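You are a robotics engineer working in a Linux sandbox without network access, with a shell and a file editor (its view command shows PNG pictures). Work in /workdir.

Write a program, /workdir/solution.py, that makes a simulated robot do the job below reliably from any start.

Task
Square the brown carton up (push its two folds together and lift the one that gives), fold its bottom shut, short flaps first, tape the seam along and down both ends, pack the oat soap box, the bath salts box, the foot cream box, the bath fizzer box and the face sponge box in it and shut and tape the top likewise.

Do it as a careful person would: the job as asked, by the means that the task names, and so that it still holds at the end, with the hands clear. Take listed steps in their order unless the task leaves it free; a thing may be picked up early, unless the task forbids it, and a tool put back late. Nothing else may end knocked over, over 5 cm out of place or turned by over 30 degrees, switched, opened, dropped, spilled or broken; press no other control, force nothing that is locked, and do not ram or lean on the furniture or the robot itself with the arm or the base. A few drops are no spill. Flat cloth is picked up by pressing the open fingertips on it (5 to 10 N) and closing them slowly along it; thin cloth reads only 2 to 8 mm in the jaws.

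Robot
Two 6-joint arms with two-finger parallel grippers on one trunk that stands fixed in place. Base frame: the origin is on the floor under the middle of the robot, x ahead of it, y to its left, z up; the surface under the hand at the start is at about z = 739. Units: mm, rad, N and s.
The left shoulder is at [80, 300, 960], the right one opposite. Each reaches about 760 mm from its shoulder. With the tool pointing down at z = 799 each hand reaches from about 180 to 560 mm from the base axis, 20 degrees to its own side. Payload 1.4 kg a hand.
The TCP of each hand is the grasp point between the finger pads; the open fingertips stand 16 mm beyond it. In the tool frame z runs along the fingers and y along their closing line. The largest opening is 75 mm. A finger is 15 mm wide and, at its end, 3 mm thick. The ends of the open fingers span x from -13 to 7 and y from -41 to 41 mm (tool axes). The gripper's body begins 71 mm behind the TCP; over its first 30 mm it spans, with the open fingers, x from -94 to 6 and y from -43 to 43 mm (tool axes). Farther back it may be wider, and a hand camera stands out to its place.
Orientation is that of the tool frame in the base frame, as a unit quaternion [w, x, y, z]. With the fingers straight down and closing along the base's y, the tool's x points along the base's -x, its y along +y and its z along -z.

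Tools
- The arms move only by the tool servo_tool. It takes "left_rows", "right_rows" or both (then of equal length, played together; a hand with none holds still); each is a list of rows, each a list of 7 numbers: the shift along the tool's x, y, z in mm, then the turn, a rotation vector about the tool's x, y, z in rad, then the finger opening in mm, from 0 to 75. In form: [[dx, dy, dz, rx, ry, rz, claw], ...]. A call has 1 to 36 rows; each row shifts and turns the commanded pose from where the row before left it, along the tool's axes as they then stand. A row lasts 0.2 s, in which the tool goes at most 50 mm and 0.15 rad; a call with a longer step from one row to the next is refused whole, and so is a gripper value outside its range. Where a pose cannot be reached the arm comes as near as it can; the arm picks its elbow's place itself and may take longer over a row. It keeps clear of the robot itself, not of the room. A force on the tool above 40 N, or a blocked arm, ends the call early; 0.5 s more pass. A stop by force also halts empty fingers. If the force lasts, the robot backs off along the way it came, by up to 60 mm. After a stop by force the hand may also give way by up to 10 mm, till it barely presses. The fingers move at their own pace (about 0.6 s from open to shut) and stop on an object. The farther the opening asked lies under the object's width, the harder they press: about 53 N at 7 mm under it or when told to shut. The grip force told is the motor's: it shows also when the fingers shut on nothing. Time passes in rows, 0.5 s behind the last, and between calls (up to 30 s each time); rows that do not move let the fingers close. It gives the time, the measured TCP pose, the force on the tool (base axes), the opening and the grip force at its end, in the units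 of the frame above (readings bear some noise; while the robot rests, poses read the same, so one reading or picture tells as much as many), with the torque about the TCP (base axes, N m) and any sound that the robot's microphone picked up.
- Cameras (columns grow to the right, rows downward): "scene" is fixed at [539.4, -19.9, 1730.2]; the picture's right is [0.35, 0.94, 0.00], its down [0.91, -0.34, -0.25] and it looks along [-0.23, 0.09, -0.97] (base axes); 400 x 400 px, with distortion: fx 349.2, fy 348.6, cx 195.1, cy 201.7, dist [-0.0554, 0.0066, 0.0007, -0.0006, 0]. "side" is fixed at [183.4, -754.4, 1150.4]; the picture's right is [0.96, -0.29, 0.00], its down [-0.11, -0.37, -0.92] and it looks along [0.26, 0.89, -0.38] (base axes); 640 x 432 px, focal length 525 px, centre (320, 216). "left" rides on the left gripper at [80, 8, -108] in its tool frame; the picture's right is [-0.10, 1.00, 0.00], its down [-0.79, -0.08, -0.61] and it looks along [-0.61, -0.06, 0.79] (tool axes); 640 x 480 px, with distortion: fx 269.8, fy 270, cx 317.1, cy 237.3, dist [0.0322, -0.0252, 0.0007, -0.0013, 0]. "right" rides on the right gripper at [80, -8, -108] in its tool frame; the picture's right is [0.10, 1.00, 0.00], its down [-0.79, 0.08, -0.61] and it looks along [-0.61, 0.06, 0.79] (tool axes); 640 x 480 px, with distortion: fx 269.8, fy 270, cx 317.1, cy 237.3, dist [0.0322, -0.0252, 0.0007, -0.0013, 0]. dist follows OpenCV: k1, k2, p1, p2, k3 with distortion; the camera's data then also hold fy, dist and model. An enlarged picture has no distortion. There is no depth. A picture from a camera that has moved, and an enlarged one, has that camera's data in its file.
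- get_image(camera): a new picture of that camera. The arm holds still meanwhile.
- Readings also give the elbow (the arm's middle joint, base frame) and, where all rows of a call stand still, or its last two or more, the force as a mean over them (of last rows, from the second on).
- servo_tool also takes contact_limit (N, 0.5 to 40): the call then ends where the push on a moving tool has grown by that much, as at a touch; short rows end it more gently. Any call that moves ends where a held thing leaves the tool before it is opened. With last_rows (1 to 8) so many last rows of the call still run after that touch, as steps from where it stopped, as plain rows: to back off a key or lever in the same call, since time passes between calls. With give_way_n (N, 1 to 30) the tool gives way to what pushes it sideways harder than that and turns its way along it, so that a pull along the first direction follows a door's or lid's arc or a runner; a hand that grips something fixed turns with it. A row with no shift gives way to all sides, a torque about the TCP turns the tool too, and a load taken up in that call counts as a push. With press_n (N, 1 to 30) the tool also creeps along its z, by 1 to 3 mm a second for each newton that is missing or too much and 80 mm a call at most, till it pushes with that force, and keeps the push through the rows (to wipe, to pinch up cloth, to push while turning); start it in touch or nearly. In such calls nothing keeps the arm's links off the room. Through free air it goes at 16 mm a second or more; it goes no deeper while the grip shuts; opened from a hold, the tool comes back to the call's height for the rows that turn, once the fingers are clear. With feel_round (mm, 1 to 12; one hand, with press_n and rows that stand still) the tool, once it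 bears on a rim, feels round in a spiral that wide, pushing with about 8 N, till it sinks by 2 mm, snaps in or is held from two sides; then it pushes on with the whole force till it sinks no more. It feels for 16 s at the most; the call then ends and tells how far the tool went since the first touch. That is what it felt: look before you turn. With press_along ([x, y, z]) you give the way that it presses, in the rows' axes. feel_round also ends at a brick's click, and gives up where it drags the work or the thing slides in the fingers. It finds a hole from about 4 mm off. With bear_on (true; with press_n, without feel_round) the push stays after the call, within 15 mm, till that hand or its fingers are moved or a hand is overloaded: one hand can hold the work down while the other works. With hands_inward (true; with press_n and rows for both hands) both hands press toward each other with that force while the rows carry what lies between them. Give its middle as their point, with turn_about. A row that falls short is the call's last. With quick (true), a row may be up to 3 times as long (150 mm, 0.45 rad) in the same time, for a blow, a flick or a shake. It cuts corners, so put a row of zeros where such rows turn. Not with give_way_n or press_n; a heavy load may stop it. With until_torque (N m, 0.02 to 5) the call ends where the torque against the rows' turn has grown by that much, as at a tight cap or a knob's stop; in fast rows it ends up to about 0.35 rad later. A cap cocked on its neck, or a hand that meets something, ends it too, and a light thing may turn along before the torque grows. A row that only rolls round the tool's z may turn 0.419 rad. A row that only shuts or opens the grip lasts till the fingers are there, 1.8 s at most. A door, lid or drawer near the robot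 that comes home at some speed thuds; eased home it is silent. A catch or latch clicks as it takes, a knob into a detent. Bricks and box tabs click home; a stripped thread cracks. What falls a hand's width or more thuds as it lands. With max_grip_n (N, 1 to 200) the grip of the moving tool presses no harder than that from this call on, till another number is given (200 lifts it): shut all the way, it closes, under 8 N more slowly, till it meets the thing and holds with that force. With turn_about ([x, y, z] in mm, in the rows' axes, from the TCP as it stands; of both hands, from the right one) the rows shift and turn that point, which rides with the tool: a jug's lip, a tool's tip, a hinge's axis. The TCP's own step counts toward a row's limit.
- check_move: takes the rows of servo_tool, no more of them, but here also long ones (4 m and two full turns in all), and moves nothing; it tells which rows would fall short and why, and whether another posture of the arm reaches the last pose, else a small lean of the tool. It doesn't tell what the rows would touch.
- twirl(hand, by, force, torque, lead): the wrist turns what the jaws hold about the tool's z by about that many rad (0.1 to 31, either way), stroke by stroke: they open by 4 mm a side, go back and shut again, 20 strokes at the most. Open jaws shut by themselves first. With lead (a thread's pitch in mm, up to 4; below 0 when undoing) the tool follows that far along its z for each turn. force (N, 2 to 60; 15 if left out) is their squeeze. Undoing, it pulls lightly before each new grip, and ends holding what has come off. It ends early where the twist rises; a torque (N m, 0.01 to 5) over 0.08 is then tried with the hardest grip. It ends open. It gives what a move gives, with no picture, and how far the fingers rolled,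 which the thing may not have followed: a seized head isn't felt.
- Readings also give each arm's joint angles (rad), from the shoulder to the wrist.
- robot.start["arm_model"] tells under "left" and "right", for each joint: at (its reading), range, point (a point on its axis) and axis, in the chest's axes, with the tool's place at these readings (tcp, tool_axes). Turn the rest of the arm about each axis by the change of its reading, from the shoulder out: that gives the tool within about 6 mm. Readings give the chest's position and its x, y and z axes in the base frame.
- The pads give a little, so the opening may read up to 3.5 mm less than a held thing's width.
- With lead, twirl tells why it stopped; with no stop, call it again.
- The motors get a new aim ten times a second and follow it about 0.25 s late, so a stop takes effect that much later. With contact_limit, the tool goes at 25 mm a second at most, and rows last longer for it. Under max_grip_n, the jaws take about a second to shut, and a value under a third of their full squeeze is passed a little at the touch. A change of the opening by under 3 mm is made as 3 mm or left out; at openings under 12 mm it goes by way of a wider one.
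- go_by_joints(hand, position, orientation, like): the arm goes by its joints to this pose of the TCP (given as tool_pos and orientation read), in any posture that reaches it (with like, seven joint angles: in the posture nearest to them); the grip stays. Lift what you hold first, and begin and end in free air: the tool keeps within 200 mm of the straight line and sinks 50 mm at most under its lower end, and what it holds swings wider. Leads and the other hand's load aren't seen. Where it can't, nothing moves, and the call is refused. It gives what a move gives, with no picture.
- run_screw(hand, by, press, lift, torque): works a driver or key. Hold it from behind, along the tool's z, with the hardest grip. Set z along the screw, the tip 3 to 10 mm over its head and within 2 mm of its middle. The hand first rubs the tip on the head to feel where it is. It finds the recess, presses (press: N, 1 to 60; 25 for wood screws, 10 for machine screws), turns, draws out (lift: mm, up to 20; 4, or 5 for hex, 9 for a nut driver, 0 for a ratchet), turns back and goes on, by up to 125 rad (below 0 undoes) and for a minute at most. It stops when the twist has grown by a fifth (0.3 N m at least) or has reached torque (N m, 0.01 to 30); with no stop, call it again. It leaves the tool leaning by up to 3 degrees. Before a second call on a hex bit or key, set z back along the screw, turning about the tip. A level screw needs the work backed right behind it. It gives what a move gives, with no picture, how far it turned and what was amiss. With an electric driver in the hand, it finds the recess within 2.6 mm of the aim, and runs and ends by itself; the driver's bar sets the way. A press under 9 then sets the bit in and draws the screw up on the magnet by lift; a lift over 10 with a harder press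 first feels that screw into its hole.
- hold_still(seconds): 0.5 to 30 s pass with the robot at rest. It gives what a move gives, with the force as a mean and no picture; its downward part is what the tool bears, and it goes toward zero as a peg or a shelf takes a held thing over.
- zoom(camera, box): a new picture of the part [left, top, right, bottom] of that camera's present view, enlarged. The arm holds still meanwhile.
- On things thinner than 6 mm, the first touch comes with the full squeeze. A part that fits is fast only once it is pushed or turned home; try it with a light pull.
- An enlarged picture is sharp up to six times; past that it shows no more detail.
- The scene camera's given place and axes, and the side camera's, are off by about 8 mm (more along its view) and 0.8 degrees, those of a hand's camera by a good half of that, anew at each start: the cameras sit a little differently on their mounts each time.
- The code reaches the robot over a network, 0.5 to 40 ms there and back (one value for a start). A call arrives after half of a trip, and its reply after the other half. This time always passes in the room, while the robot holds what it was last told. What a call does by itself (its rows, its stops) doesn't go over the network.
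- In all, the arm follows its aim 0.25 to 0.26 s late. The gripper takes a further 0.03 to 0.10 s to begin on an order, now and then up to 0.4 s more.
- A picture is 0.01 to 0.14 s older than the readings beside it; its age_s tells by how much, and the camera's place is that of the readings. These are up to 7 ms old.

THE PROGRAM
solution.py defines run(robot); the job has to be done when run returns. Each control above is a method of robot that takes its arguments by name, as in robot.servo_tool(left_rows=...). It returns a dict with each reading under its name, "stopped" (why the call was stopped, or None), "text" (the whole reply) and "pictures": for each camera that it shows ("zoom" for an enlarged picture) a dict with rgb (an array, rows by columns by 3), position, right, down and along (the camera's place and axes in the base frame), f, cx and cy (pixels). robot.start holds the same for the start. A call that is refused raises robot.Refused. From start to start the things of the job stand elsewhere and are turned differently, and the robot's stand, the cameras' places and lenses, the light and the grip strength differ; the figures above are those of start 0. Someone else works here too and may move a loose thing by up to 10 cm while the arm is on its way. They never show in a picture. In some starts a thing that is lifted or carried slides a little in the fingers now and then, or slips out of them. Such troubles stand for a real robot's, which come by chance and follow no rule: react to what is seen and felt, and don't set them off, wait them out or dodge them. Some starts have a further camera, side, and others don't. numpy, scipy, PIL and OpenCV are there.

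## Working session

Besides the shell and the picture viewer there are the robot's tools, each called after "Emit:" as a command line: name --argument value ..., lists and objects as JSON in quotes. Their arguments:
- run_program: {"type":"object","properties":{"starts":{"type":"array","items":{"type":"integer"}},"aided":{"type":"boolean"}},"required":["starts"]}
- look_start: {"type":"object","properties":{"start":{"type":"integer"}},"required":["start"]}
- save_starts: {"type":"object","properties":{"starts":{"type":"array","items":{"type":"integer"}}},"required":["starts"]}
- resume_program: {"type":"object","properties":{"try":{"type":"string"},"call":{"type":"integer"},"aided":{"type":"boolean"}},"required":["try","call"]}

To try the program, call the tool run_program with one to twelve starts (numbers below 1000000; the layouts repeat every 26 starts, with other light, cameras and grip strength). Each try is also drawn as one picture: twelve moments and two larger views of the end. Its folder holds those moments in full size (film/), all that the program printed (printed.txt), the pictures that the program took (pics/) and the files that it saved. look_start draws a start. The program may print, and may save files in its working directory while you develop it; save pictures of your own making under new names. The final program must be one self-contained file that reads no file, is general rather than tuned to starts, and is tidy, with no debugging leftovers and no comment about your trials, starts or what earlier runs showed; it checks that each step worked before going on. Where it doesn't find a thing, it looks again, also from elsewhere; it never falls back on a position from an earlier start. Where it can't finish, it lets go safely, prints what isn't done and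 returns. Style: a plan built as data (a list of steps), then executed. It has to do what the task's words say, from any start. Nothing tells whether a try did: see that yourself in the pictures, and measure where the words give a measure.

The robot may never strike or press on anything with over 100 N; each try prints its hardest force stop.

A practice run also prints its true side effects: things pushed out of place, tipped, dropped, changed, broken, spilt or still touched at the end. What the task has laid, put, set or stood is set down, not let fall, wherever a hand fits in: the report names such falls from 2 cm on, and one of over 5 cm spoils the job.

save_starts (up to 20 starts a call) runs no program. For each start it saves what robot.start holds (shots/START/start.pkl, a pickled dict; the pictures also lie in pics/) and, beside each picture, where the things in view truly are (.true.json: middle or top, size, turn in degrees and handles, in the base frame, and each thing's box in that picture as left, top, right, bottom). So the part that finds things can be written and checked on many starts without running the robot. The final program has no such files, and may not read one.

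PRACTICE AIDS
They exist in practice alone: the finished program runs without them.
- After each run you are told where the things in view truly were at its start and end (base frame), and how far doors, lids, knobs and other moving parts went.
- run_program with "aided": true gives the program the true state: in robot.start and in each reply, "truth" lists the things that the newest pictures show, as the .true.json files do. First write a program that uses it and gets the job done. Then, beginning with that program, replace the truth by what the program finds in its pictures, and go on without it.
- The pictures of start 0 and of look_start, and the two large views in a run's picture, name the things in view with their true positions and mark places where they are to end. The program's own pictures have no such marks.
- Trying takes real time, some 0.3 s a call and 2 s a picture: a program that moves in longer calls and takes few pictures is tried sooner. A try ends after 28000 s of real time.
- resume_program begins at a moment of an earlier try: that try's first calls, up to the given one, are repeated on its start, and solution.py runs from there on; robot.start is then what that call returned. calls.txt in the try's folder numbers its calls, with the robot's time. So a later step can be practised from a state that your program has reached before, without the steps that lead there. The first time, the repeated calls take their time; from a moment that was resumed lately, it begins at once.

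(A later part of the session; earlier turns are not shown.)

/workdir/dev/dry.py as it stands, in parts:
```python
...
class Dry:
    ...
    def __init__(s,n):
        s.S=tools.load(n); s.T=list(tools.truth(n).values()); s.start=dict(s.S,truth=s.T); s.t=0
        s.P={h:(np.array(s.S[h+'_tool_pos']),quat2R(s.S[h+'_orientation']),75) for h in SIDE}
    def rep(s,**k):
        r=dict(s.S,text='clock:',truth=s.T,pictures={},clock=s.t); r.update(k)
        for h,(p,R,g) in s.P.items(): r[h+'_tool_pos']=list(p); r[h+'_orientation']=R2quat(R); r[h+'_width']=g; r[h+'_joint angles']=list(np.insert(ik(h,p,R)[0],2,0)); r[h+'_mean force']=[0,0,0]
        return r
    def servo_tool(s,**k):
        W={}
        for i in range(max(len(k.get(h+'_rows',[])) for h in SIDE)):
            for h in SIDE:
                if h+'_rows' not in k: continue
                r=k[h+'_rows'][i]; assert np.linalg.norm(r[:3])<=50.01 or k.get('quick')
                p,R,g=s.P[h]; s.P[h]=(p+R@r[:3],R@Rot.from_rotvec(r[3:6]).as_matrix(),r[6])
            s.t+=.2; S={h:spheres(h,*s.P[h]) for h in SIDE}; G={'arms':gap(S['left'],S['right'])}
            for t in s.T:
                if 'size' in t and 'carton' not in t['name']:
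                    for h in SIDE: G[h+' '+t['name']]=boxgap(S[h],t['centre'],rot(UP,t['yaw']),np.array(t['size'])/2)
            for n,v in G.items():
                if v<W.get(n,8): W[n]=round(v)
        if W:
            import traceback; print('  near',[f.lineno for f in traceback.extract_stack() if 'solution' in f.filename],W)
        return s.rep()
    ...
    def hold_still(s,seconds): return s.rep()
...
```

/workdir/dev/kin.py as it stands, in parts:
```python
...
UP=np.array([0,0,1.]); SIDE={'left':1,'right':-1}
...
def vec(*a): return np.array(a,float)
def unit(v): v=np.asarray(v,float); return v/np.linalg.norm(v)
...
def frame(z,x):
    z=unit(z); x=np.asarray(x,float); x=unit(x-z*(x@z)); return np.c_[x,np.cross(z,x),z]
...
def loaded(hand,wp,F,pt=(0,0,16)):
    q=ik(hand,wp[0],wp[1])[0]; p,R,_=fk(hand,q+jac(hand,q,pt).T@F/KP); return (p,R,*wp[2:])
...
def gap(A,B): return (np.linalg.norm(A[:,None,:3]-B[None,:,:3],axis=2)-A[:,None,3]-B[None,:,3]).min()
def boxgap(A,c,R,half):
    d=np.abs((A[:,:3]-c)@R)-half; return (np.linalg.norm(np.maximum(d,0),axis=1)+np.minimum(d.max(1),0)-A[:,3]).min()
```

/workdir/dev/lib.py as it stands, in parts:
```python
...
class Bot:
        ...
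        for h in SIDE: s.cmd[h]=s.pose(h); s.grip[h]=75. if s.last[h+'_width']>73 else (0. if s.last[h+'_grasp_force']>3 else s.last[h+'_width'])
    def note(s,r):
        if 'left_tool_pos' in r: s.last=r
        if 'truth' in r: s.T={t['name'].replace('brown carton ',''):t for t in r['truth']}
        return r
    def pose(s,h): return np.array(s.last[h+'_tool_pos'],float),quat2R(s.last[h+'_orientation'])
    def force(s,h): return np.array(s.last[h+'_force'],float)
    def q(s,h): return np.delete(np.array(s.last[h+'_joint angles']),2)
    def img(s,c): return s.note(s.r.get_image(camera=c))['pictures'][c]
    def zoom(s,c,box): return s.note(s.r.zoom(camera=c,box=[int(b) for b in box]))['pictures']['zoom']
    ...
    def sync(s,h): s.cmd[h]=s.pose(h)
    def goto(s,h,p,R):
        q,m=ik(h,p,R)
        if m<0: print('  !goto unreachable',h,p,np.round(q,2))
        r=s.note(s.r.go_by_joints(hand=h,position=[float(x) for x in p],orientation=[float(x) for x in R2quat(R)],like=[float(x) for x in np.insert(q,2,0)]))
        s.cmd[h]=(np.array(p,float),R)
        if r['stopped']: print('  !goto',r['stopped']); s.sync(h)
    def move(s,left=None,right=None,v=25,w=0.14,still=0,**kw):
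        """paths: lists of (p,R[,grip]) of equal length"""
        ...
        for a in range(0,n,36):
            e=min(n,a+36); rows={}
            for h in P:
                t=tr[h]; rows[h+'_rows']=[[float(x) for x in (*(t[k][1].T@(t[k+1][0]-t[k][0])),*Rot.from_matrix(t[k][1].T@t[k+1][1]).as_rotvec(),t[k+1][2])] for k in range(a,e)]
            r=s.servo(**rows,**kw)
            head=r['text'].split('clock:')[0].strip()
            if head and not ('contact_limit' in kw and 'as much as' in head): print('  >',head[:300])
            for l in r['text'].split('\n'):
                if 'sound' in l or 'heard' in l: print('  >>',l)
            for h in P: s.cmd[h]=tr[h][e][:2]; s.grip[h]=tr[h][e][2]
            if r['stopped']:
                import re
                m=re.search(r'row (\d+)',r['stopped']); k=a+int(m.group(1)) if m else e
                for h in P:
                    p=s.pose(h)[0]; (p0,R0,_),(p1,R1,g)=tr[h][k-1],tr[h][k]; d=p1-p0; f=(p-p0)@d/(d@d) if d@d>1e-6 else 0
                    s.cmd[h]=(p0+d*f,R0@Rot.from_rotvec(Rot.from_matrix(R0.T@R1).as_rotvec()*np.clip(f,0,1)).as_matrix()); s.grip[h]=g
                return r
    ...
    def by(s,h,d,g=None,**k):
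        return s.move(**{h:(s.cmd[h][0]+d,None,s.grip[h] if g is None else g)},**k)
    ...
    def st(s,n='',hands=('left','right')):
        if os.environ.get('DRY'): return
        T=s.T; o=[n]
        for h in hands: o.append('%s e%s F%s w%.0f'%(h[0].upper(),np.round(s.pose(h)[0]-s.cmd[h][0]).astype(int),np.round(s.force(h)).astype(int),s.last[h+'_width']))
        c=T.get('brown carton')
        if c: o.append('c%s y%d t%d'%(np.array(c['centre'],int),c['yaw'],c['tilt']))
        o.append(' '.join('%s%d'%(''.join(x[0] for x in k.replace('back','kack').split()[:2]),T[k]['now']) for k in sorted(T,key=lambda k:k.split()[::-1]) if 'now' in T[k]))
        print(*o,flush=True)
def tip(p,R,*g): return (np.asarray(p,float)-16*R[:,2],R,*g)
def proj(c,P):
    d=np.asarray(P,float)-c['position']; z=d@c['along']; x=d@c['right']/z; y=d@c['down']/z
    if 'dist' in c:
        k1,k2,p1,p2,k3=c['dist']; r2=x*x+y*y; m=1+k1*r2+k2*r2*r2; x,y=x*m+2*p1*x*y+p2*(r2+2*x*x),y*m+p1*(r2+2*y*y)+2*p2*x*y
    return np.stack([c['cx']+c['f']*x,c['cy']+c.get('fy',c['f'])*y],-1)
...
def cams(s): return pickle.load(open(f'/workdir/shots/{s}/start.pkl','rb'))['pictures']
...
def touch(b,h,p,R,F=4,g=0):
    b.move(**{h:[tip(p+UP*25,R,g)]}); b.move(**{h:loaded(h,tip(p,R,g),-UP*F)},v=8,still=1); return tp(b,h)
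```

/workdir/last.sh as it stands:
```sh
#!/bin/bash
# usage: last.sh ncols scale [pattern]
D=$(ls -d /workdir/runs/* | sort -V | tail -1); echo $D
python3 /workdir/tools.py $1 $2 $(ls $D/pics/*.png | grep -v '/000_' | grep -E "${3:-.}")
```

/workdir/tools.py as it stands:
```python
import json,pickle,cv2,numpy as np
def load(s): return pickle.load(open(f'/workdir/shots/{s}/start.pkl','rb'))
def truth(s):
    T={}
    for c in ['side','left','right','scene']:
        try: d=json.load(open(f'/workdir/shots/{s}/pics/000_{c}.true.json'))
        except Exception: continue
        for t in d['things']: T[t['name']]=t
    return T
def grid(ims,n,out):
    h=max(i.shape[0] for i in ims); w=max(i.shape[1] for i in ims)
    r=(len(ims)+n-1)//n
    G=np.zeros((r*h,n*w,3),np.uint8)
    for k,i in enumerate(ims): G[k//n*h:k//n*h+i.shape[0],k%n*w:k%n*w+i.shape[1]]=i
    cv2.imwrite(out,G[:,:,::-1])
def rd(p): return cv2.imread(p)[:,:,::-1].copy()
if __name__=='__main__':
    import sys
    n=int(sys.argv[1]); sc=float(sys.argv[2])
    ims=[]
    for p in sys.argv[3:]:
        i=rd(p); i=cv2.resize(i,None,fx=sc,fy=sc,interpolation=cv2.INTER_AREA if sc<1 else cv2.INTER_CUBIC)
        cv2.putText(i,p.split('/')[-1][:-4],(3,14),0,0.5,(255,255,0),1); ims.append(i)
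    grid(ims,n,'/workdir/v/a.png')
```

Emit:
run_program --starts '[4]' --aided true

```text
start 4: the program ran to its end; ended at 15 s after 15 calls; force stops 0; side effects: parcel is still touched; parcel right is still touched; parcel back is still touched; parcel left is still touched; picture: runs/012_start4/film.png
truly, at the start (base frame, mm): brown carton middle [420.0, -104.0, 738.0], turned -93.0 degrees; oat soap box middle [530.0, 124.0, 759.0], turned 3.0 degrees; brown carton inside top [375.0, -101.0, 815.0], turned -93.0 degrees; bath salts box middle [524.0, 213.0, 762.0], turned 8.0 degrees; foot cream box middle [625.0, 177.0, 759.0], turned -83.0 degrees; bath fizzer box middle [709.0, 139.0, 763.0], turned -89.0 degrees; face sponge box middle [699.0, 228.0, 758.0], turned -80.0 degrees; brown carton left bottom flap middle [337.0, -64.0, 745.0], turned to 0.0 degrees (shut 90.0, open 0.0); brown carton front bottom flap middle [331.0, -99.0, 738.0], turned to 0.0 degrees (shut 90.0, open 0.0); brown carton left wall middle [422.0, -69.0, 745.0], turned to 2.0 degrees (shut 90.0, open 0.0); brown carton back bottom flap middle [322.0, -248.0, 747.0], turned to 0.0 degrees (shut 90.0, open 0.0); brown carton back wall middle [411.0, -254.0, 747.0], turned to 178.0 degrees (shut 90.0, open 0.0); brown carton right bottom flap middle [324.0, -283.0, 741.0], turned to -0.0 degrees (shut 90.0, open 0.0); brown carton left top flap middle [507.0, -74.0, 745.0], turned to 0.0 degrees (shut 90.0, open 0.0); brown carton front top flap middle [508.0, -109.0, 738.0], turned to 0.0 degrees (shut 90.0, open 0.0); brown carton right wall middle [409.0, -289.0, 741.0], turned to 2.0 degrees (shut 90.0, open 0.0)
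truly, at the end (base frame, mm): brown carton middle [420.0, -102.0, 738.0], turned -94.0 degrees; oat soap box middle [530.0, 124.0, 759.0], turned 3.0 degrees; brown carton inside top [375.0, -98.0, 815.0], turned -94.0 degrees; bath salts box middle [524.0, 213.0, 762.0], turned 8.0 degrees; foot cream box middle [625.0, 177.0, 759.0], turned -83.0 degrees; bath fizzer box middle [709.0, 139.0, 763.0], turned -89.0 degrees; face sponge box middle [699.0, 228.0, 758.0], turned -80.0 degrees; brown carton left wall middle [423.0, -66.0, 751.0], turned to 6.9 degrees (shut 90.0, open 0.0); brown carton right wall middle [406.0, -286.0, 747.0], turned to 6.9 degrees (shut 90.0, open 0.0); brown carton left bottom flap middle [338.0, -60.0, 751.0], turned to 0.0 degrees (shut 90.0, open 0.0); brown carton right bottom flap middle [321.0, -279.0, 747.0], turned to -0.0 degrees (shut 90.0, open 0.0); brown carton back wall middle [408.0, -250.0, 760.0], turned to 173.1 degrees (shut 90.0, open 0.0); brown carton left top flap middle [507.0, -72.0, 751.0], turned to 0.0 degrees (shut 90.0, open 0.0); brown carton front bottom flap middle [331.0, -95.0, 738.0], turned to 0.0 degrees (shut 90.0, open 0.0); brown carton back bottom flap middle [320.0, -243.0, 760.0], turned to 0.0 degrees (shut 90.0, open 0.0); brown carton back top flap middle [497.0, -257.0, 760.0], turned to 0.0 degrees (shut 90.0, open 0.0)
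truly, parts that move: brown carton left bottom flap turns from 90 (shut) to 0 (open) degrees: 0 at the start, 0 to 0 on the way, 0 at the end; brown carton front bottom flap turns from 90 (shut) to 0 (open) degrees: 0 at the start, 0 to 0 on the way, 0 at the end; brown carton left wall turns from 90 (shut) to 0 (open) degrees: 2 at the start, 2 to 6.9 on the way, 6.9 at the end; brown carton back bottom flap turns from 90 (shut) to 0 (open) degrees: 0 at the start, 0 to 0 on the way, 0 at the end; brown carton back wall turns from 90 (shut) to 0 (open) degrees: 178 at the start, 173.1 to 178 on the way, 173.1 at the end; brown carton right bottom flap turns from 90 (shut) to 0 (open) degrees: -0 at the start, -0 to -0 on the way, -0 at the end; brown carton left top flap turns from 90 (shut) to 0 (open) degrees: 0 at the start, 0 to 0 on the way, 0 at the end; brown carton front top flap turns from 90 (shut) to 0 (open) degrees: 0 at the start, 0 to 0 on the way, 0 at the end
{'left': np.float64(5.570880195647874), 'right': np.float64(1.8643893772732554)}
(0, 3, 2.0, 2.2, 1.8) (0, 4.2, 2.0, 2.0, 3.6) (3, 4.2, 2.0, 5.5, 6.3) (15, 3, 2.1, 6.5, 7.7) (15, 18, 6.9, 6.5, 20.6) end L e[  7  41 -29] F[ 0 12  2] w0 R e[ 10 -48 -25] F[  0 -13   0] w0 c[ 420 -102  738] y-94 t0 kb0 fb0 lb0 rb0 lt0 rt0 kw173 lw6 rw6
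```

```bash
cd /workdir
python3 - <<'E'
s=open('/workdir/dev/lib.py').read()
s=s.replace("    def note(s,r):","""        import glob
        if s.last['clock']>1:
            key=s.key()
            for f in sorted(glob.glob('/workdir/runs/*/state.pkl'))[::-1]:
                D=pickle.load(open(f,'rb')); K=[k for k in D if k[0]<=key[0]+.01 and np.abs(np.array(k[1:])-key[1:]).max()<1.5 and key[0]-k[0]<3]
                if K: s.cmd,s.grip=D[max(K)]; break
            else: print('no saved state')
        s.log={}
    def key(s): return (s.last['clock'],*s.last['left_tool_pos'],*s.last['right_tool_pos'])
    def save(s): s.log[s.key()]=(dict(s.cmd),dict(s.grip)); pickle.dump(s.log,open('state.pkl','wb'))
    def note(s,r):""",1)
s=s.replace("                return r\n        return r","                break\n        s.save(); return r").replace("print('  !goto',r['stopped']); s.sync(h)","print('  !goto',r['stopped']); s.sync(h)\n        s.save()")
open('/workdir/dev/lib.py','w').write(s)
E
cat > solution.py <<'E'
import sys; sys.path.insert(0,'/workdir/dev')
from lib import *
def run(robot):
    b=Bot(robot); C=cams(4)
    c=vec(420,-104,736); a=np.radians(-93); u=vec(np.cos(a),np.sin(a),0); w=np.cross(UP,u); c=c-w*20
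    RL=frame(u*.9-UP+0.2*w,-w); RR=frame(-u*.9-UP+0.2*w,-w)
    b.goto('right',*tip(c+u*275+UP*80,RR)); b.goto('left',*tip(c-u*125+UP*80,RL))
    z0={'left':touch(b,'left',c-u*128,RL,3)[2]-736,'right':touch(b,'right',c+u*278,RR,3)[2]-736}
    def push(F,zl,zr,gap=0):
        b.move(left=loaded('left',tip(c-u*(113+gap)+UP*(zl+z0['left']),RL,0),u*F),right=loaded('right',tip(c+u*(263+gap)+UP*(zr+z0['right']),RR,0),-u*F),v=10,w=0.05,still=1)
    push(0,-3,3,8); push(0,-3,4.2,4); push(3,-3,4.2); push(15,-3,3); push(15,-3,18); b.img('scene'); b.st('pop')
    RR2=frame(-u*.9-UP+0.5*w,-w)
    def arc(th,F):
        t=np.radians(th); A=c-u*110+UP*4; Cc=c+u*(110+150*np.cos(t))+UP*(4+150*np.sin(t)); d=unit(Cc-A)
        b.move(left=loaded('left',tip(c-u*113+UP*(z0['left']-3),RL,0),u*F*(d@u)),right=loaded('right',tip(Cc+d*3,RR if th<40 else RR2,0),-d*F),v=10,w=0.05,still=1); b.st(th)
    for th,F in[(15,10),(30,8),(45,6),(60,6),(75,6),(90,6)]: arc(th,F)
    b.img('side'); b.img('scene')
    b.by('right',u*80,v=8); b.st('free'); b.img('side')
    b.by('right',u*80+UP*50); b.by('left',-u*20+UP*40); b.st('free'); b.img('scene');b.note(robot.hold_still(seconds=10)); b.st('10s')
E
python3 dev/dry.py 4 | grep -o 'near.*\|!.*\|dry ok'
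```

```text
near [8] {'left oat soap box': 7}
near [8] {'left oat soap box': 7}
near [8] {'left oat soap box': 7}
near [11, 10] {'left oat soap box': 0}
near [11, 10] {'left oat soap box': 1}
near [11, 10] {'left oat soap box': 2}
dry ok
```

Emit:
run_program --starts '[4]' --aided true

```text
start 4: the program ran to its end; ended at 39 s after 26 calls; force stops 0; side effects: none; picture: runs/013_start4/film.png
truly, at the start (base frame, mm): brown carton middle [420.0, -104.0, 738.0], turned -93.0 degrees; oat soap box middle [530.0, 124.0, 759.0], turned 3.0 degrees; brown carton inside top [375.0, -101.0, 815.0], turned -93.0 degrees; bath salts box middle [524.0, 213.0, 762.0], turned 8.0 degrees; foot cream box middle [625.0, 177.0, 759.0], turned -83.0 degrees; bath fizzer box middle [709.0, 139.0, 763.0], turned -89.0 degrees; face sponge box middle [699.0, 228.0, 758.0], turned -80.0 degrees; brown carton left bottom flap middle [337.0, -64.0, 745.0], turned to 0.0 degrees (shut 90.0, open 0.0); brown carton front bottom flap middle [331.0, -99.0, 738.0], turned to 0.0 degrees (shut 90.0, open 0.0); brown carton left wall middle [422.0, -69.0, 745.0], turned to 2.0 degrees (shut 90.0, open 0.0); brown carton back bottom flap middle [322.0, -248.0, 747.0], turned to 0.0 degrees (shut 90.0, open 0.0); brown carton back wall middle [411.0, -254.0, 747.0], turned to 178.0 degrees (shut 90.0, open 0.0); brown carton right bottom flap middle [324.0, -283.0, 741.0], turned to -0.0 degrees (shut 90.0, open 0.0); brown carton left top flap middle [507.0, -74.0, 745.0], turned to 0.0 degrees (shut 90.0, open 0.0); brown carton front top flap middle [508.0, -109.0, 738.0], turned to 0.0 degrees (shut 90.0, open 0.0); brown carton right wall middle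 [409.0, -289.0, 741.0], turned to 2.0 degrees (shut 90.0, open 0.0)
truly, at the end (base frame, mm): brown carton middle [424.0, -110.0, 738.0], turned -98.0 degrees; oat soap box middle [530.0, 124.0, 759.0], turned 3.0 degrees; brown carton inside top [380.0, -104.0, 815.0], turned -98.0 degrees; bath salts box middle [524.0, 213.0, 762.0], turned 8.0 degrees; foot cream box middle [625.0, 177.0, 759.0], turned -83.0 degrees; bath fizzer box middle [709.0, 139.0, 763.0], turned -89.0 degrees; face sponge box middle [699.0, 228.0, 758.0], turned -80.0 degrees; brown carton left wall middle [431.0, -63.0, 782.0], turned to 32.1 degrees (shut 90.0, open 0.0); brown carton left bottom flap middle [347.0, -52.0, 782.0], turned to 0.0 degrees (shut 90.0, open 0.0); brown carton left top flap middle [515.0, -75.0, 782.0], turned to 0.0 degrees (shut 90.0, open 0.0); brown carton front bottom flap middle [336.0, -98.0, 738.0], turned to 0.0 degrees (shut 90.0, open 0.0); brown carton back wall middle [407.0, -236.0, 822.0], turned to 147.9 degrees (shut 90.0, open 0.0); brown carton front top flap middle [512.0, -122.0, 738.0], turned to 0.0 degrees (shut 90.0, open 0.0); brown carton right wall middle [401.0, -283.0, 778.0], turned to 32.1 degrees (shut 90.0, open 0.0); brown carton back bottom flap middle [319.0, -224.0, 822.0], turned to 0.0 degrees (shut 90.0, open 0.0); brown carton right bottom flap middle [317.0, -272.0, 778.0], turned to 0.0 degrees (shut 90.0, open 0.0)
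truly, parts that move: brown carton left bottom flap turns from 90 (shut) to 0 (open) degrees: 0 at the start, 0 to 0 on the way, 0 at the end; brown carton front bottom flap turns from 90 (shut) to 0 (open) degrees: 0 at the start, 0 to 0 on the way, 0 at the end; brown carton left wall turns from 90 (shut) to 0 (open) degrees: 2 at the start, 2 to 92.2 on the way, 32.1 at the end; brown carton back bottom flap turns from 90 (shut) to 0 (open) degrees: 0 at the start, 0 to 0 on the way, 0 at the end; brown carton back wall turns from 90 (shut) to 0 (open) degrees: 178 at the start, 87.8 to 178 on the way, 147.9 at the end; brown carton right bottom flap turns from 90 (shut) to 0 (open) degrees: -0 at the start, -0 to -0 on the way, 0 at the end; brown carton left top flap turns from 90 (shut) to 0 (open) degrees: 0 at the start, 0 to 0 on the way, 0 at the end; brown carton front top flap turns from 90 (shut) to 0 (open) degrees: 0 at the start, 0 to 0.1 on the way, 0 at the end
pop L e[  8  41 -30] F[ 0 13  1] w0 R e[ 11 -48 -25] F[ -2 -12   0] w0 c[ 421 -102  738] y-94 t0 kb0 fb0 lb0 rb0 lt0 rt0 kw173 lw6 rw6
15 L e[  5  26 -17] F[0 9 1] w0 R e[  7 -32 -15] F[-1 -8  0] w0 c[ 421 -102  743] y-94 t3 kb0 fb0 lb0 rb0 lt0 rt0 kw171 lw8 rw8
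30 L e[  4  21 -12] F[1 6 0] w0 R e[  8 -31 -12] F[  2 -10   0] w0 c[423 -99 753] y-94 t8 kb0 fb0 lb0 rb0 lt0 rt0 kw171 lw8 rw8
45 L e[ 3 16 -7] F[1 8 3] w0 R e[ 16 -38  -8] F[ 0 -9  2] w0 c[425 -95 762] y-93 t12 kb0 fb0 lb0 rb0 lt0 rt0 kw171 lw8 rw8
60 L e[ 3 17 -8] F[0 4 0] w0 R e[  7 -15  -6] F[ 0 -3  1] w0 c[428 -99 738] y-97 t0 kb0 fb0 lb0 rb0 lt0 rt0 kw123 lw56 rw56
75 L e[ 3 16 -7] F[1 4 0] w0 R e[ 7 -8  1] F[ 0 -3  2] w0 c[ 427 -100  739] y-98 t0 kb0 fb0 lb0 rb0 lt0 rt0 kw105 lw74 rw74
90 L e[ 2 13 -6] F[ 0  3 -1] w0 R e[ 5 -2  4] F[ 1 -2  3] w0 c[ 425 -104  740] y-99 t1 kb0 fb0 lb0 rb0 lt0 rt0 kw87 lw92 rw92
free L e[ 1  7 -3] F[0 2 0] w0 R e[-1  0  0] F[-1  2  0] w0 c[ 426 -109  739] y-98 t0 kb0 fb0 lb0 rb0 kt0 lt0 kw147 lw33 rw33
free L e[-1 -1 -3] F[ 3  0 -1] w0 R e[-1  1  0] F[-1  1  0] w0 c[ 424 -110  738] y-98 t0 kb0 fb0 lb0 rb0 ft0 lt0 kw147 lw32 rw32
10s L e[-1 -1 -4] F[1 0 0] w0 R e[-1  1  0] F[-1  0  0] w0 c[ 424 -110  738] y-98 t0 kb0 fb0 lb0 rb0 ft0 lt0 kw147 lw32 rw32
```

```bash
cd /workdir; cat >> dev/lib.py <<'E'
def carton(T):
    """true pose: origin = middle of the tube, columns u,w,n (n = front->back), theta"""
    th=90
    for k in ('left wall','right wall'):
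        if k in T: th=T[k]['now']
    if 'back wall' in T: th=180-T['back wall']['now']
    t=np.radians(th); e=vec(np.cos(t),0,np.sin(t)); m=vec(-e[2],0,e[0]); A=vec(-110,0,2); B=vec(110,0,2); X=vec(1,0,0); Y=vec(0,1,0)
    W={'front':(vec(0,0,0),X,51),'back':(150*e+[0,0,4],-X,51),'left':(A+75*e+2*m,-e,47),'right':(B+75*e-2*m,e,47)}
    P=[];Q=[];V=[];U=[]
    for n,(c,ax,h) in W.items():
        k='brown carton' if n=='front' else n+' wall'
        if k in T:
            P.append(c);Q.append(T[k]['centre'])
            if 'axis' in T[k]: V.append(-Y);U.append(T[k]['axis'])
        for end,sg in (('bottom',-1),('top',1)):
            k=f'{n} {end} flap'
            if k in T: P.append(c+Y*h*sg);Q.append(T[k]['pivot']);V.append(-sg*ax);U.append(T[k]['axis'])
    P=np.array(P);Q=np.array(Q); R=Rot.align_vectors(np.r_[Q-Q.mean(0),np.array(U)*100],np.r_[P-P.mean(0),np.array(V)*100])[0].as_matrix()
    o=Q.mean(0)-R@P.mean(0)
    return o+R@(75*e+[0,0,2]),R,th,o
E
cat > solution.py <<'E'
import sys; sys.path.insert(0,'/workdir/dev')
from lib import *
def run(robot):
    b=Bot(robot); b.img('scene')
    _,R,th,c=carton(b.T); u,w,_=R.T; c[2]=736; print(c,R*100,th)
    P=lambda x,y,z:c+u*x+w*y+UP*z
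    RL=frame(w*1.2-UP+0.5*u,u); RR=frame(-u*.9-UP+0.5*w,-w)
    b.move(left=[tip(P(-150,-150,90),b.cmd['left'][1]),tip(P(-30,-160,40),RL),tip(P(-30,-116,15),RL)]); b.move(left=loaded('left',tip(P(-30,-116,8),RL),-UP*5),v=8); b.st('hold')
    def arc(a0,a1):
        b.move(right=[tip(P(112+135*np.cos(t),0,6+135*np.sin(t)),RR) for t in np.radians(np.linspace(a0,a1,8))],v=15,still=1)
    b.move(right=tip(P(280,0,70),RR)); 
    for top,dw in [(60,0),(92,15),(110,0),(125,0),(125,10),(140,0),(155,0)]:
        arc(25,top)
        if dw: b.note(robot.hold_still(seconds=dw))
        b.st(top); 
        if top==155: b.img('scene')
        arc(top,25); b.st('  free',())
E
python3 dev/dry.py 4 | grep -o 'near.*\|!.*\|dry ok'; tail -3 runs/013_start4/calls.txt
```

```text
!unreachable left 19 [250.3 -59.2 785.4] [1.26, 0.59, 2.56, -0.75, 2.18, 2.39] -0.33
!unreachable left 0 [294.2 -61.8 760.5] [1.12, 0.75, 2.48, -0.88, 2.08, 2.27] -0.21
dry ok
24 28.6 s servo_tool
25 28.6 s get_image
26 39.1 s hold_still
```

Emit:
resume_program --try "013_start4" --call 24 --aided true

```text
start 4: the program ran to its end; ended at 121 s after 21 calls; force stops 0; side effects: none; picture: runs/014_start4/film.png
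truly, at the start (base frame, mm): brown carton middle [420.0, -104.0, 738.0], turned -93.0 degrees; oat soap box middle [530.0, 124.0, 759.0], turned 3.0 degrees; brown carton inside top [375.0, -101.0, 815.0], turned -93.0 degrees; bath salts box middle [524.0, 213.0, 762.0], turned 8.0 degrees; foot cream box middle [625.0, 177.0, 759.0], turned -83.0 degrees; bath fizzer box middle [709.0, 139.0, 763.0], turned -89.0 degrees; face sponge box middle [699.0, 228.0, 758.0], turned -80.0 degrees; brown carton left bottom flap middle [337.0, -64.0, 745.0], turned to 0.0 degrees (shut 90.0, open 0.0); brown carton front bottom flap middle [331.0, -99.0, 738.0], turned to 0.0 degrees (shut 90.0, open 0.0); brown carton left wall middle [422.0, -69.0, 745.0], turned to 2.0 degrees (shut 90.0, open 0.0); brown carton back bottom flap middle [322.0, -248.0, 747.0], turned to 0.0 degrees (shut 90.0, open 0.0); brown carton back wall middle [411.0, -254.0, 747.0], turned to 178.0 degrees (shut 90.0, open 0.0); brown carton right bottom flap middle [324.0, -283.0, 741.0], turned to -0.0 degrees (shut 90.0, open 0.0); brown carton left top flap middle [507.0, -74.0, 745.0], turned to 0.0 degrees (shut 90.0, open 0.0); brown carton front top flap middle [508.0, -109.0, 738.0], turned to 0.0 degrees (shut 90.0, open 0.0); brown carton right wall middle [409.0, -289.0, 741.0], turned to 2.0 degrees (shut 90.0, open 0.0)
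truly, at the end (base frame, mm): brown carton middle [430.0, -76.0, 738.0], turned -98.0 degrees; oat soap box middle [530.0, 124.0, 759.0], turned 3.0 degrees; brown carton inside top [386.0, -70.0, 815.0], turned -98.0 degrees; bath salts box middle [524.0, 213.0, 762.0], turned 8.0 degrees; foot cream box middle [625.0, 177.0, 759.0], turned -83.0 degrees; bath fizzer box middle [709.0, 139.0, 763.0], turned -89.0 degrees; face sponge box middle [699.0, 228.0, 758.0], turned -80.0 degrees; brown carton left bottom flap middle [352.0, -23.0, 771.0], turned to 0.0 degrees (shut 90.0, open 0.0); brown carton right wall middle [405.0, -255.0, 767.0], turned to 22.5 degrees (shut 90.0, open 0.0); brown carton front bottom flap middle [342.0, -64.0, 738.0], turned to 0.0 degrees (shut 90.0, open 0.0); brown carton right bottom flap middle [321.0, -243.0, 767.0], turned to -0.0 degrees (shut 90.0, open 0.0); brown carton back wall middle [411.0, -214.0, 799.0], turned to 157.5 degrees (shut 90.0, open 0.0); brown carton right top flap middle [489.0, -267.0, 767.0], turned to -0.0 degrees (shut 90.0, open 0.0); brown carton back bottom flap middle [323.0, -201.0, 799.0], turned to 0.0 degrees (shut 90.0, open 0.0); brown carton left wall middle [436.0, -35.0, 771.0], turned to 22.5 degrees (shut 90.0, open 0.0); brown carton back top flap middle [499.0, -226.0, 799.0], turned to 0.0 degrees (shut 90.0, open 0.0)
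truly, parts that move: brown carton left bottom flap turns from 90 (shut) to 0 (open) degrees: 0 at the start, 0 to 0 on the way, 0 at the end; brown carton front bottom flap turns from 90 (shut) to 0 (open) degrees: 0 at the start, 0 to 0 on the way, 0 at the end; brown carton left wall turns from 90 (shut) to 0 (open) degrees: 2 at the start, 2 to 92.2 on the way, 22.5 at the end; brown carton back bottom flap turns from 90 (shut) to 0 (open) degrees: 0 at the start, 0 to 0 on the way, 0 at the end; brown carton back wall turns from 90 (shut) to 0 (open) degrees: 178 at the start, 87.8 to 178 on the way, 157.5 at the end; brown carton right bottom flap turns from 90 (shut) to 0 (open) degrees: -0 at the start, -0 to -0 on the way, -0 at the end; brown carton left top flap turns from 90 (shut) to 0 (open) degrees: 0 at the start, 0 to 0 on the way, 0 at the end; brown carton front top flap turns from 90 (shut) to 0 (open) degrees: 0 at the start, 0 to 0.1 on the way, 0 at the end
[ 424.4 -110.   736. ] [[-13.4  99.1  -0.1]
 [-99.1 -13.4  -0.3]
 [ -0.3   0.1 100. ]] 32.099999999999994
  !unreachable left 14 [258.9 -52.4 785.7] [1.18, 0.6, 2.61, -0.87, 2.07, 2.25] -0.19
  !unreachable left 0 [302.5 -58.3 760.7] [1.05, 0.75, 2.49, -0.95, 1.98, 2.15] -0.09
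hold L e[-14  23  91] F[0 1 2] w0 R e[-1  1  1] F[-1  2  1] w0 c[ 424 -110  738] y-98 t0 kb0 fb0 lb0 rb0 kt0 rt0 kw147 lw32 rw32
60 L e[-14  23  91] F[1 0 2] w0 R e[-1 -2 -2] F[ 1 -1 -1] w0 c[430 -82 751] y-98 t7 kb0 fb0 lb0 rb0 kt0 rt0 kw140 lw39 rw39
  free c[430 -80 738] y-98 t0 kb0 fb0 lb0 rb0 kt0 rt0 kw147 lw32 rw32
92 L e[-14  23  91] F[1 1 3] w0 R e[ 0 -2  0] F[0 0 1] w0 c[430 -80 738] y-98 t0 kb0 fb0 lb0 rb0 kt0 rt0 kw147 lw32 rw32
  free c[430 -80 738] y-98 t0 kb0 fb0 lb0 rb0 kt0 rt0 kw147 lw32 rw32
110 L e[-14  23  91] F[1 0 3] w0 R e[1 0 1] F[1 0 0] w0 c[430 -80 738] y-98 t0 kb0 fb0 lb0 rb0 kt0 rt0 kw147 lw32 rw32
  free c[430 -80 738] y-98 t0 kb0 fb0 lb0 rb0 kt0 rt0 kw147 lw32 rw32
125 L e[-14  23  91] F[ 1 -1  3] w0 R e[-1  0  3] F[0 0 0] w0 c[430 -80 738] y-98 t0 kb0 fb0 lb0 rb0 kt0 rt0 kw147 lw32 rw32
  free c[430 -80 738] y-98 t0 kb0 fb0 lb0 rb0 kt0 rt0 kw147 lw32 rw32
125 L e[-14  23  91] F[0 1 1] w0 R e[-1 -1  3] F[-1  1  0] w0 c[430 -80 738] y-98 t0 kb0 fb0 lb0 rb0 kt0 rt0 kw147 lw32 rw32
  free c[430 -80 738] y-98 t0 kb0 fb0 lb0 rb0 kt0 rt0 kw147 lw32 rw32
140 L e[-14  23  91] F[1 1 3] w0 R e[ 0 -1  3] F[-1 -1  0] w0 c[430 -80 738] y-98 t0 kb0 fb0 lb0 kt0 ft0 lt0 kw147 lw32 rw32
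  free c[430 -80 738] y-98 t0 kb0 fb0 lb0 rb0 kt0 rt0 kw147 lw32 rw32
155 L e[-14  23  91] F[1 0 3] w0 R e[ 0 -1  4] F[ 0 -1  0] w0 c[430 -76 738] y-98 t0 kb0 fb0 lb0 kt0 ft0 lt0 kw157 lw22 rw22
  free c[430 -76 738] y-98 t0 kb0 fb0 lb0 rb0 kt0 rt0 kw157 lw22 rw22
```

```bash
cd /workdir; sed -i 's/RL=frame(w\*1.2-UP+0.5\*u,u)/RL=frame(w*1.3-UP+0.3*u,-u)/' solution.py; python3 dev/dry.py 4 | grep -o 'near.*\|!.*\|dry ok'
```

```text
near [8] {'arms': -33}
dry ok
```

Emit:
resume_program --try "013_start4" --call 24 --aided true

```text
start 4: the program ran to its end; ended at 123 s after 21 calls; force stops 0; side effects: none; picture: runs/015_start4/film.png
truly, at the start (base frame, mm): brown carton middle [420.0, -104.0, 738.0], turned -93.0 degrees; oat soap box middle [530.0, 124.0, 759.0], turned 3.0 degrees; brown carton inside top [375.0, -101.0, 815.0], turned -93.0 degrees; bath salts box middle [524.0, 213.0, 762.0], turned 8.0 degrees; foot cream box middle [625.0, 177.0, 759.0], turned -83.0 degrees; bath fizzer box middle [709.0, 139.0, 763.0], turned -89.0 degrees; face sponge box middle [699.0, 228.0, 758.0], turned -80.0 degrees; brown carton left bottom flap middle [337.0, -64.0, 745.0], turned to 0.0 degrees (shut 90.0, open 0.0); brown carton front bottom flap middle [331.0, -99.0, 738.0], turned to 0.0 degrees (shut 90.0, open 0.0); brown carton left wall middle [422.0, -69.0, 745.0], turned to 2.0 degrees (shut 90.0, open 0.0); brown carton back bottom flap middle [322.0, -248.0, 747.0], turned to 0.0 degrees (shut 90.0, open 0.0); brown carton back wall middle [411.0, -254.0, 747.0], turned to 178.0 degrees (shut 90.0, open 0.0); brown carton right bottom flap middle [324.0, -283.0, 741.0], turned to -0.0 degrees (shut 90.0,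 open 0.0); brown carton left top flap middle [507.0, -74.0, 745.0], turned to 0.0 degrees (shut 90.0, open 0.0); brown carton front top flap middle [508.0, -109.0, 738.0], turned to 0.0 degrees (shut 90.0, open 0.0); brown carton right wall middle [409.0, -289.0, 741.0], turned to 2.0 degrees (shut 90.0, open 0.0)
truly, at the end (base frame, mm): brown carton middle [430.0, -76.0, 738.0], turned -98.0 degrees; oat soap box middle [530.0, 124.0, 759.0], turned 3.0 degrees; brown carton inside top [386.0, -70.0, 815.0], turned -98.0 degrees; bath salts box middle [524.0, 213.0, 762.0], turned 8.0 degrees; foot cream box middle [625.0, 177.0, 759.0], turned -83.0 degrees; bath fizzer box middle [709.0, 139.0, 763.0], turned -89.0 degrees; face sponge box middle [699.0, 228.0, 758.0], turned -80.0 degrees; brown carton left bottom flap middle [352.0, -24.0, 770.0], turned to 0.0 degrees (shut 90.0, open 0.0); brown carton front bottom flap middle [342.0, -64.0, 738.0], turned to 0.0 degrees (shut 90.0, open 0.0); brown carton right wall middle [405.0, -255.0, 767.0], turned to 22.3 degrees (shut 90.0, open 0.0); brown carton right bottom flap middle [321.0, -243.0, 767.0], turned to -0.0 degrees (shut 90.0, open 0.0); brown carton back wall middle [411.0, -214.0, 799.0], turned to 157.7 degrees (shut 90.0, open 0.0); brown carton right top flap middle [489.0, -267.0, 767.0], turned to -0.0 degrees (shut 90.0, open 0.0); brown carton back bottom flap middle [323.0, -201.0, 799.0], turned to 0.0 degrees (shut 90.0, open 0.0); brown carton left wall middle [436.0, -35.0, 770.0], turned to 22.3 degrees (shut 90.0, open 0.0); brown carton back top flap middle [499.0, -226.0, 799.0], turned to 0.0 degrees (shut 90.0, open 0.0)
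truly, parts that move: brown carton left bottom flap turns from 90 (shut) to 0 (open) degrees: 0 at the start, 0 to 0 on the way, 0 at the end; brown carton front bottom flap turns from 90 (shut) to 0 (open) degrees: 0 at the start, 0 to 0 on the way, 0 at the end; brown carton left wall turns from 90 (shut) to 0 (open) degrees: 2 at the start, 2 to 39.3 on the way, 22.3 at the end; brown carton back bottom flap turns from 90 (shut) to 0 (open) degrees: 0 at the start, 0 to 0 on the way, 0 at the end; brown carton back wall turns from 90 (shut) to 0 (open) degrees: 178 at the start, 140.7 to 178 on the way, 157.7 at the end; brown carton right bottom flap turns from 90 (shut) to 0 (open) degrees: -0 at the start, -0 to -0 on the way, -0 at the end; brown carton left top flap turns from 90 (shut) to 0 (open) degrees: 0 at the start, 0 to 0 on the way, 0 at the end; brown carton front top flap turns from 90 (shut) to 0 (open) degrees: 0 at the start, 0 to 0 on the way, 0 at the end
[ 424.4 -110.   736. ] [[-13.4  99.1  -0.1]
 [-99.1 -13.4  -0.3]
 [ -0.3   0.1 100. ]] 32.099999999999994
hold L e[-30   8  60] F[0 0 1] w0 R e[-1  1  1] F[0 2 0] w0 c[ 424 -110  738] y-98 t0 kb0 fb0 lb0 rb0 kt0 rt0 kw147 lw32 rw32
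60 L e[-30   8  60] F[0 1 0] w0 R e[-2 -1 -2] F[0 0 0] w0 c[430 -82 751] y-98 t7 kb0 fb0 lb0 rb0 kt0 rt0 kw140 lw39 rw39
  free c[430 -80 738] y-98 t0 kb0 fb0 lb0 rb0 kt0 rt0 kw147 lw32 rw32
92 L e[-30   8  60] F[1 0 1] w0 R e[-2 -1  0] F[ 0 -1  0] w0 c[430 -80 738] y-98 t0 kb0 fb0 lb0 rb0 kt0 rt0 kw147 lw32 rw32
  free c[430 -80 738] y-98 t0 kb0 fb0 lb0 rb0 kt0 rt0 kw147 lw32 rw32
110 L e[-30   8  60] F[0 0 0] w0 R e[0 0 2] F[-1  0  0] w0 c[430 -80 738] y-98 t0 kb0 fb0 lb0 rb0 kt0 rt0 kw147 lw32 rw32
  free c[430 -80 738] y-98 t0 kb0 fb0 lb0 rb0 kt0 rt0 kw147 lw32 rw32
125 L e[-30   8  60] F[0 1 0] w0 R e[-2  0  3] F[0 0 1] w0 c[430 -80 738] y-98 t0 kb0 fb0 lb0 rb0 kt0 rt0 kw147 lw32 rw32
  free c[430 -80 738] y-98 t0 kb0 fb0 lb0 rb0 kt0 rt0 kw147 lw32 rw32
125 L e[-30   8  60] F[0 0 1] w0 R e[ 0 -1  3] F[0 0 1] w0 c[430 -80 738] y-98 t0 kb0 fb0 lb0 rb0 kt0 rt0 kw147 lw32 rw32
  free c[430 -80 738] y-98 t0 kb0 fb0 lb0 rb0 kt0 rt0 kw147 lw32 rw32
140 L e[-30   8  60] F[0 1 1] w0 R e[ 0 -1  3] F[-1  0  0] w0 c[430 -80 738] y-98 t0 kb0 fb0 lb0 kt0 ft0 lt0 kw147 lw32 rw32
  free c[430 -80 738] y-98 t0 kb0 fb0 lb0 rb0 kt0 rt0 kw147 lw32 rw32
155 L e[-30   8  60] F[0 0 0] w0 R e[ 0 -1  3] F[0 0 1] w0 c[430 -76 738] y-98 t0 kb0 fb0 lb0 kt0 ft0 lt0 kw157 lw22 rw22
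  free c[430 -76 738] y-98 t0 kb0 fb0 lb0 rb0 kt0 rt0 kw157 lw22 rw22
```

```bash
cd /workdir; cat >> dev/lib.py <<'E'
def ortho(c,z,x0,x1,y0,y1,res=2):
    X,Y=np.meshgrid(np.arange(x1,x0,-res),np.arange(y1,y0,-res),indexing='ij'); uv=proj(c,np.stack([X,Y,X*0+z],-1)).astype(np.float32)
    return cv2.remap(c['rgb'],uv[...,0],uv[...,1],cv2.INTER_LINEAR)
E
python3 - <<'E'
import sys; sys.path.insert(0,'/workdir/dev')
s=open('/workdir/dev/lib.py').read()
s=s.replace("if 'sound' in l or 'heard' in l: print('  >>',l)","if l and l not in head and not l.startswith(('left_','right_','clock','chest')) and 'joints allow' not in l: print('  >>',l[:250])")
s=s.replace("(dict(s.cmd),dict(s.grip)); pickle","(dict(s.cmd),dict(s.grip),s.last.get('truth')); pickle").replace("s.cmd,s.grip=D[max(K)];","s.cmd,s.grip=D[max(K)][:2];")
open('/workdir/dev/lib.py','w').write(s)
from lib import *; from tools import *
ims=[]
for s in (24,4):
    im=ortho(load(s)['pictures']['scene'],893,-200,300,-500,500)
    for x in range(-200,300,100): cv2.line(im,(0,(300-x)//2),(500,(300-x)//2),(255,255,0),1)
    for y in range(-400,500,100): cv2.line(im,((500-y)//2,0),((500-y)//2,10),(255,255,0),1)
    ims.append(im)
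for s in (4,5,9,10): ims.append(cv2.resize(load(s)['pictures']['side']['rgb'],(480,324)))
grid(ims,2,'v/a.png')
E
```

```text
(no output)
```

View /workdir/v/a.png

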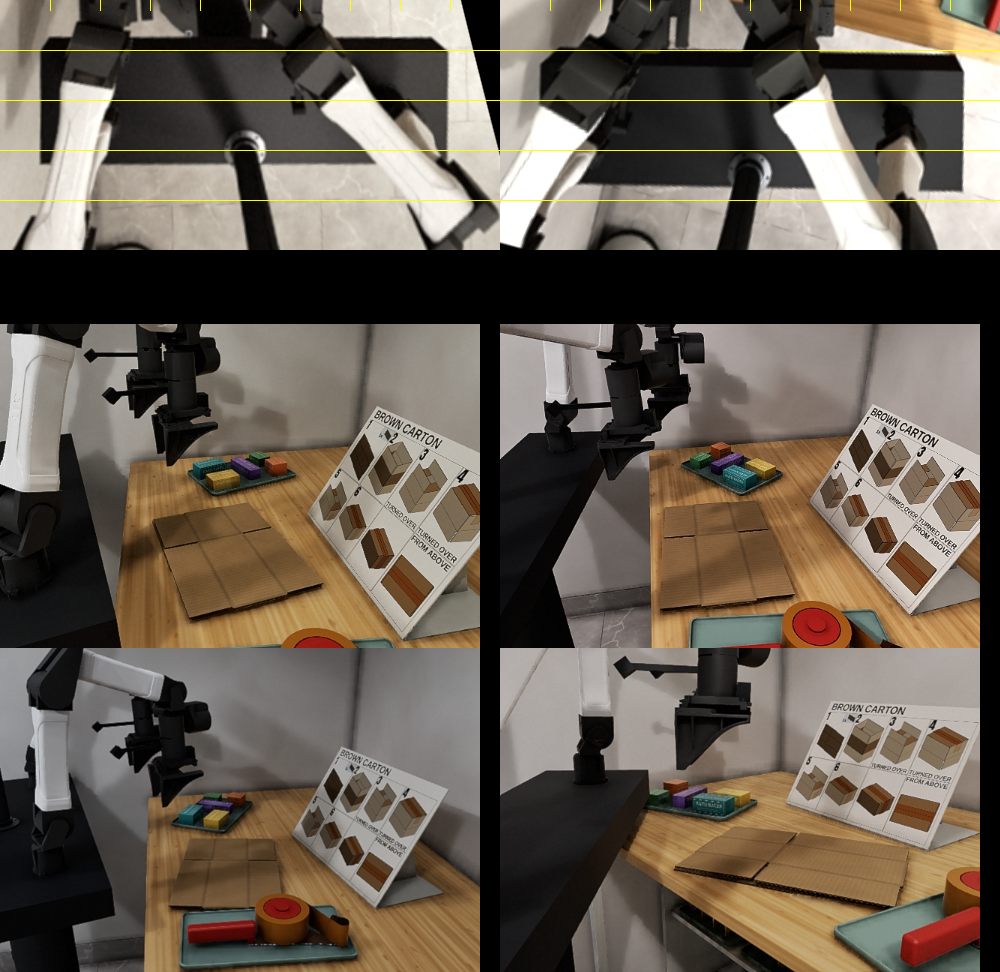

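```bash
cd /workdir; python3 - <<'E'
s=open('/workdir/dev/dry.py').read()
s=s.replace("G={'arms':gap(S['left'],S['right'])}","G={'arms':gap(S['left'],S['right'])}\n            for h in SIDE: G[h+' deck']=boxgap(S[h],vec(60,0,862),np.eye(3),vec(120,415,31))")
s=s.replace("    def rep(s,**k):","""        if len(sys.argv)>2:
            import pickle
            d='/workdir/runs/%03d_start%d/'%(int(sys.argv[2]),int(sys.argv[1])); t=[float(l.split()[1]) for l in open(d+'calls.txt') if l.split()[0]==sys.argv[3]][0]
            D=pickle.load(open(d+'state.pkl','rb')); k=max(k for k in D if k[0]<=t+.06); cmd,g=D[k][:2]; s.t=t
            if len(D[k])>2 and D[k][2]: s.T=list({x['name']:x for x in s.T+D[k][2] if 'carton' not in x['name'] or x in D[k][2]}.values())
            s.P={h:(np.array(k[1+3*i:4+3*i]),cmd[h][1],g[h]) for i,h in enumerate(SIDE)}; s.start=s.rep(); s.P={h:(*cmd[h],g[h]) for h in SIDE}
    def rep(s,**k):""").replace("s.S=tools.load(n); s.T=list(tools.truth(n)","s.S=tools.load(n%26); s.T=list(tools.truth(n%26)")
open('/workdir/dev/dry.py','w').write(s)
E
sed -n 17,22p runs/013_start4/calls.txt
cat > solution.py <<'E'
import sys; sys.path.insert(0,'/workdir/dev')
from lib import *
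def run(robot):
    b=Bot(robot); b.img('scene')
    def arc(th,F):
        _,R,t0,c=carton(b.T); u=unit(R[:,0]*[1,1,0]); w=np.cross(UP,u); c=vec(425,-104,736)-w*10
        k=np.interp(th,[90,125],[.9,1.7]); RL=frame(u*k-UP+0.3*w,-w); RR=frame(-u*.9-UP+0.5*w,-w)
        t=np.radians(th); A=c-u*110+UP*4; Cc=c+u*(110+150*np.cos(t))+UP*(4+150*np.sin(t)); d=unit(Cc-A)
        b.move(left=loaded('left',tip(c-u*113+UP*3,RL,0),u*F*(d@u)),right=loaded('right',tip(Cc+d*3,RR,0),-d*F-UP),v=10,w=0.05,still=1)
    def rel(a0):
        o=[]
        for a in range(a0,15,-12):
            arc(a,0); o.append(round(carton(b.T)[2]))
            if o[-1]>a+8: break
        print('release',o); return a
    b.note(robot.hold_still(seconds=30)); b.st('30s'); a=rel(80)
    for top in (92,110,130):
        for x in np.linspace(a,top,6): arc(x,3)
        b.st(top); a=rel(top-12)
E
python3 dev/dry.py 4 13 19 | grep -o 'near.*\|!.*\|dry ok' | sort | uniq -c | sort -rn | head -5
```

```text
17 22.3 s servo_tool
18 23.8 s servo_tool
19 23.8 s get_image
20 23.8 s get_image
21 26.4 s servo_tool
22 26.4 s get_image
      1 near [19, 13, 9] {'left oat soap box': 0}
      1 near [19, 13, 9] {'left oat soap box': -2}
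      1 near [19, 13, 9] {'left oat soap box': -16}
      1 near [19, 13, 9] {'left oat soap box': -11}
      1 near [18, 9] {'left oat soap box': -4}
```

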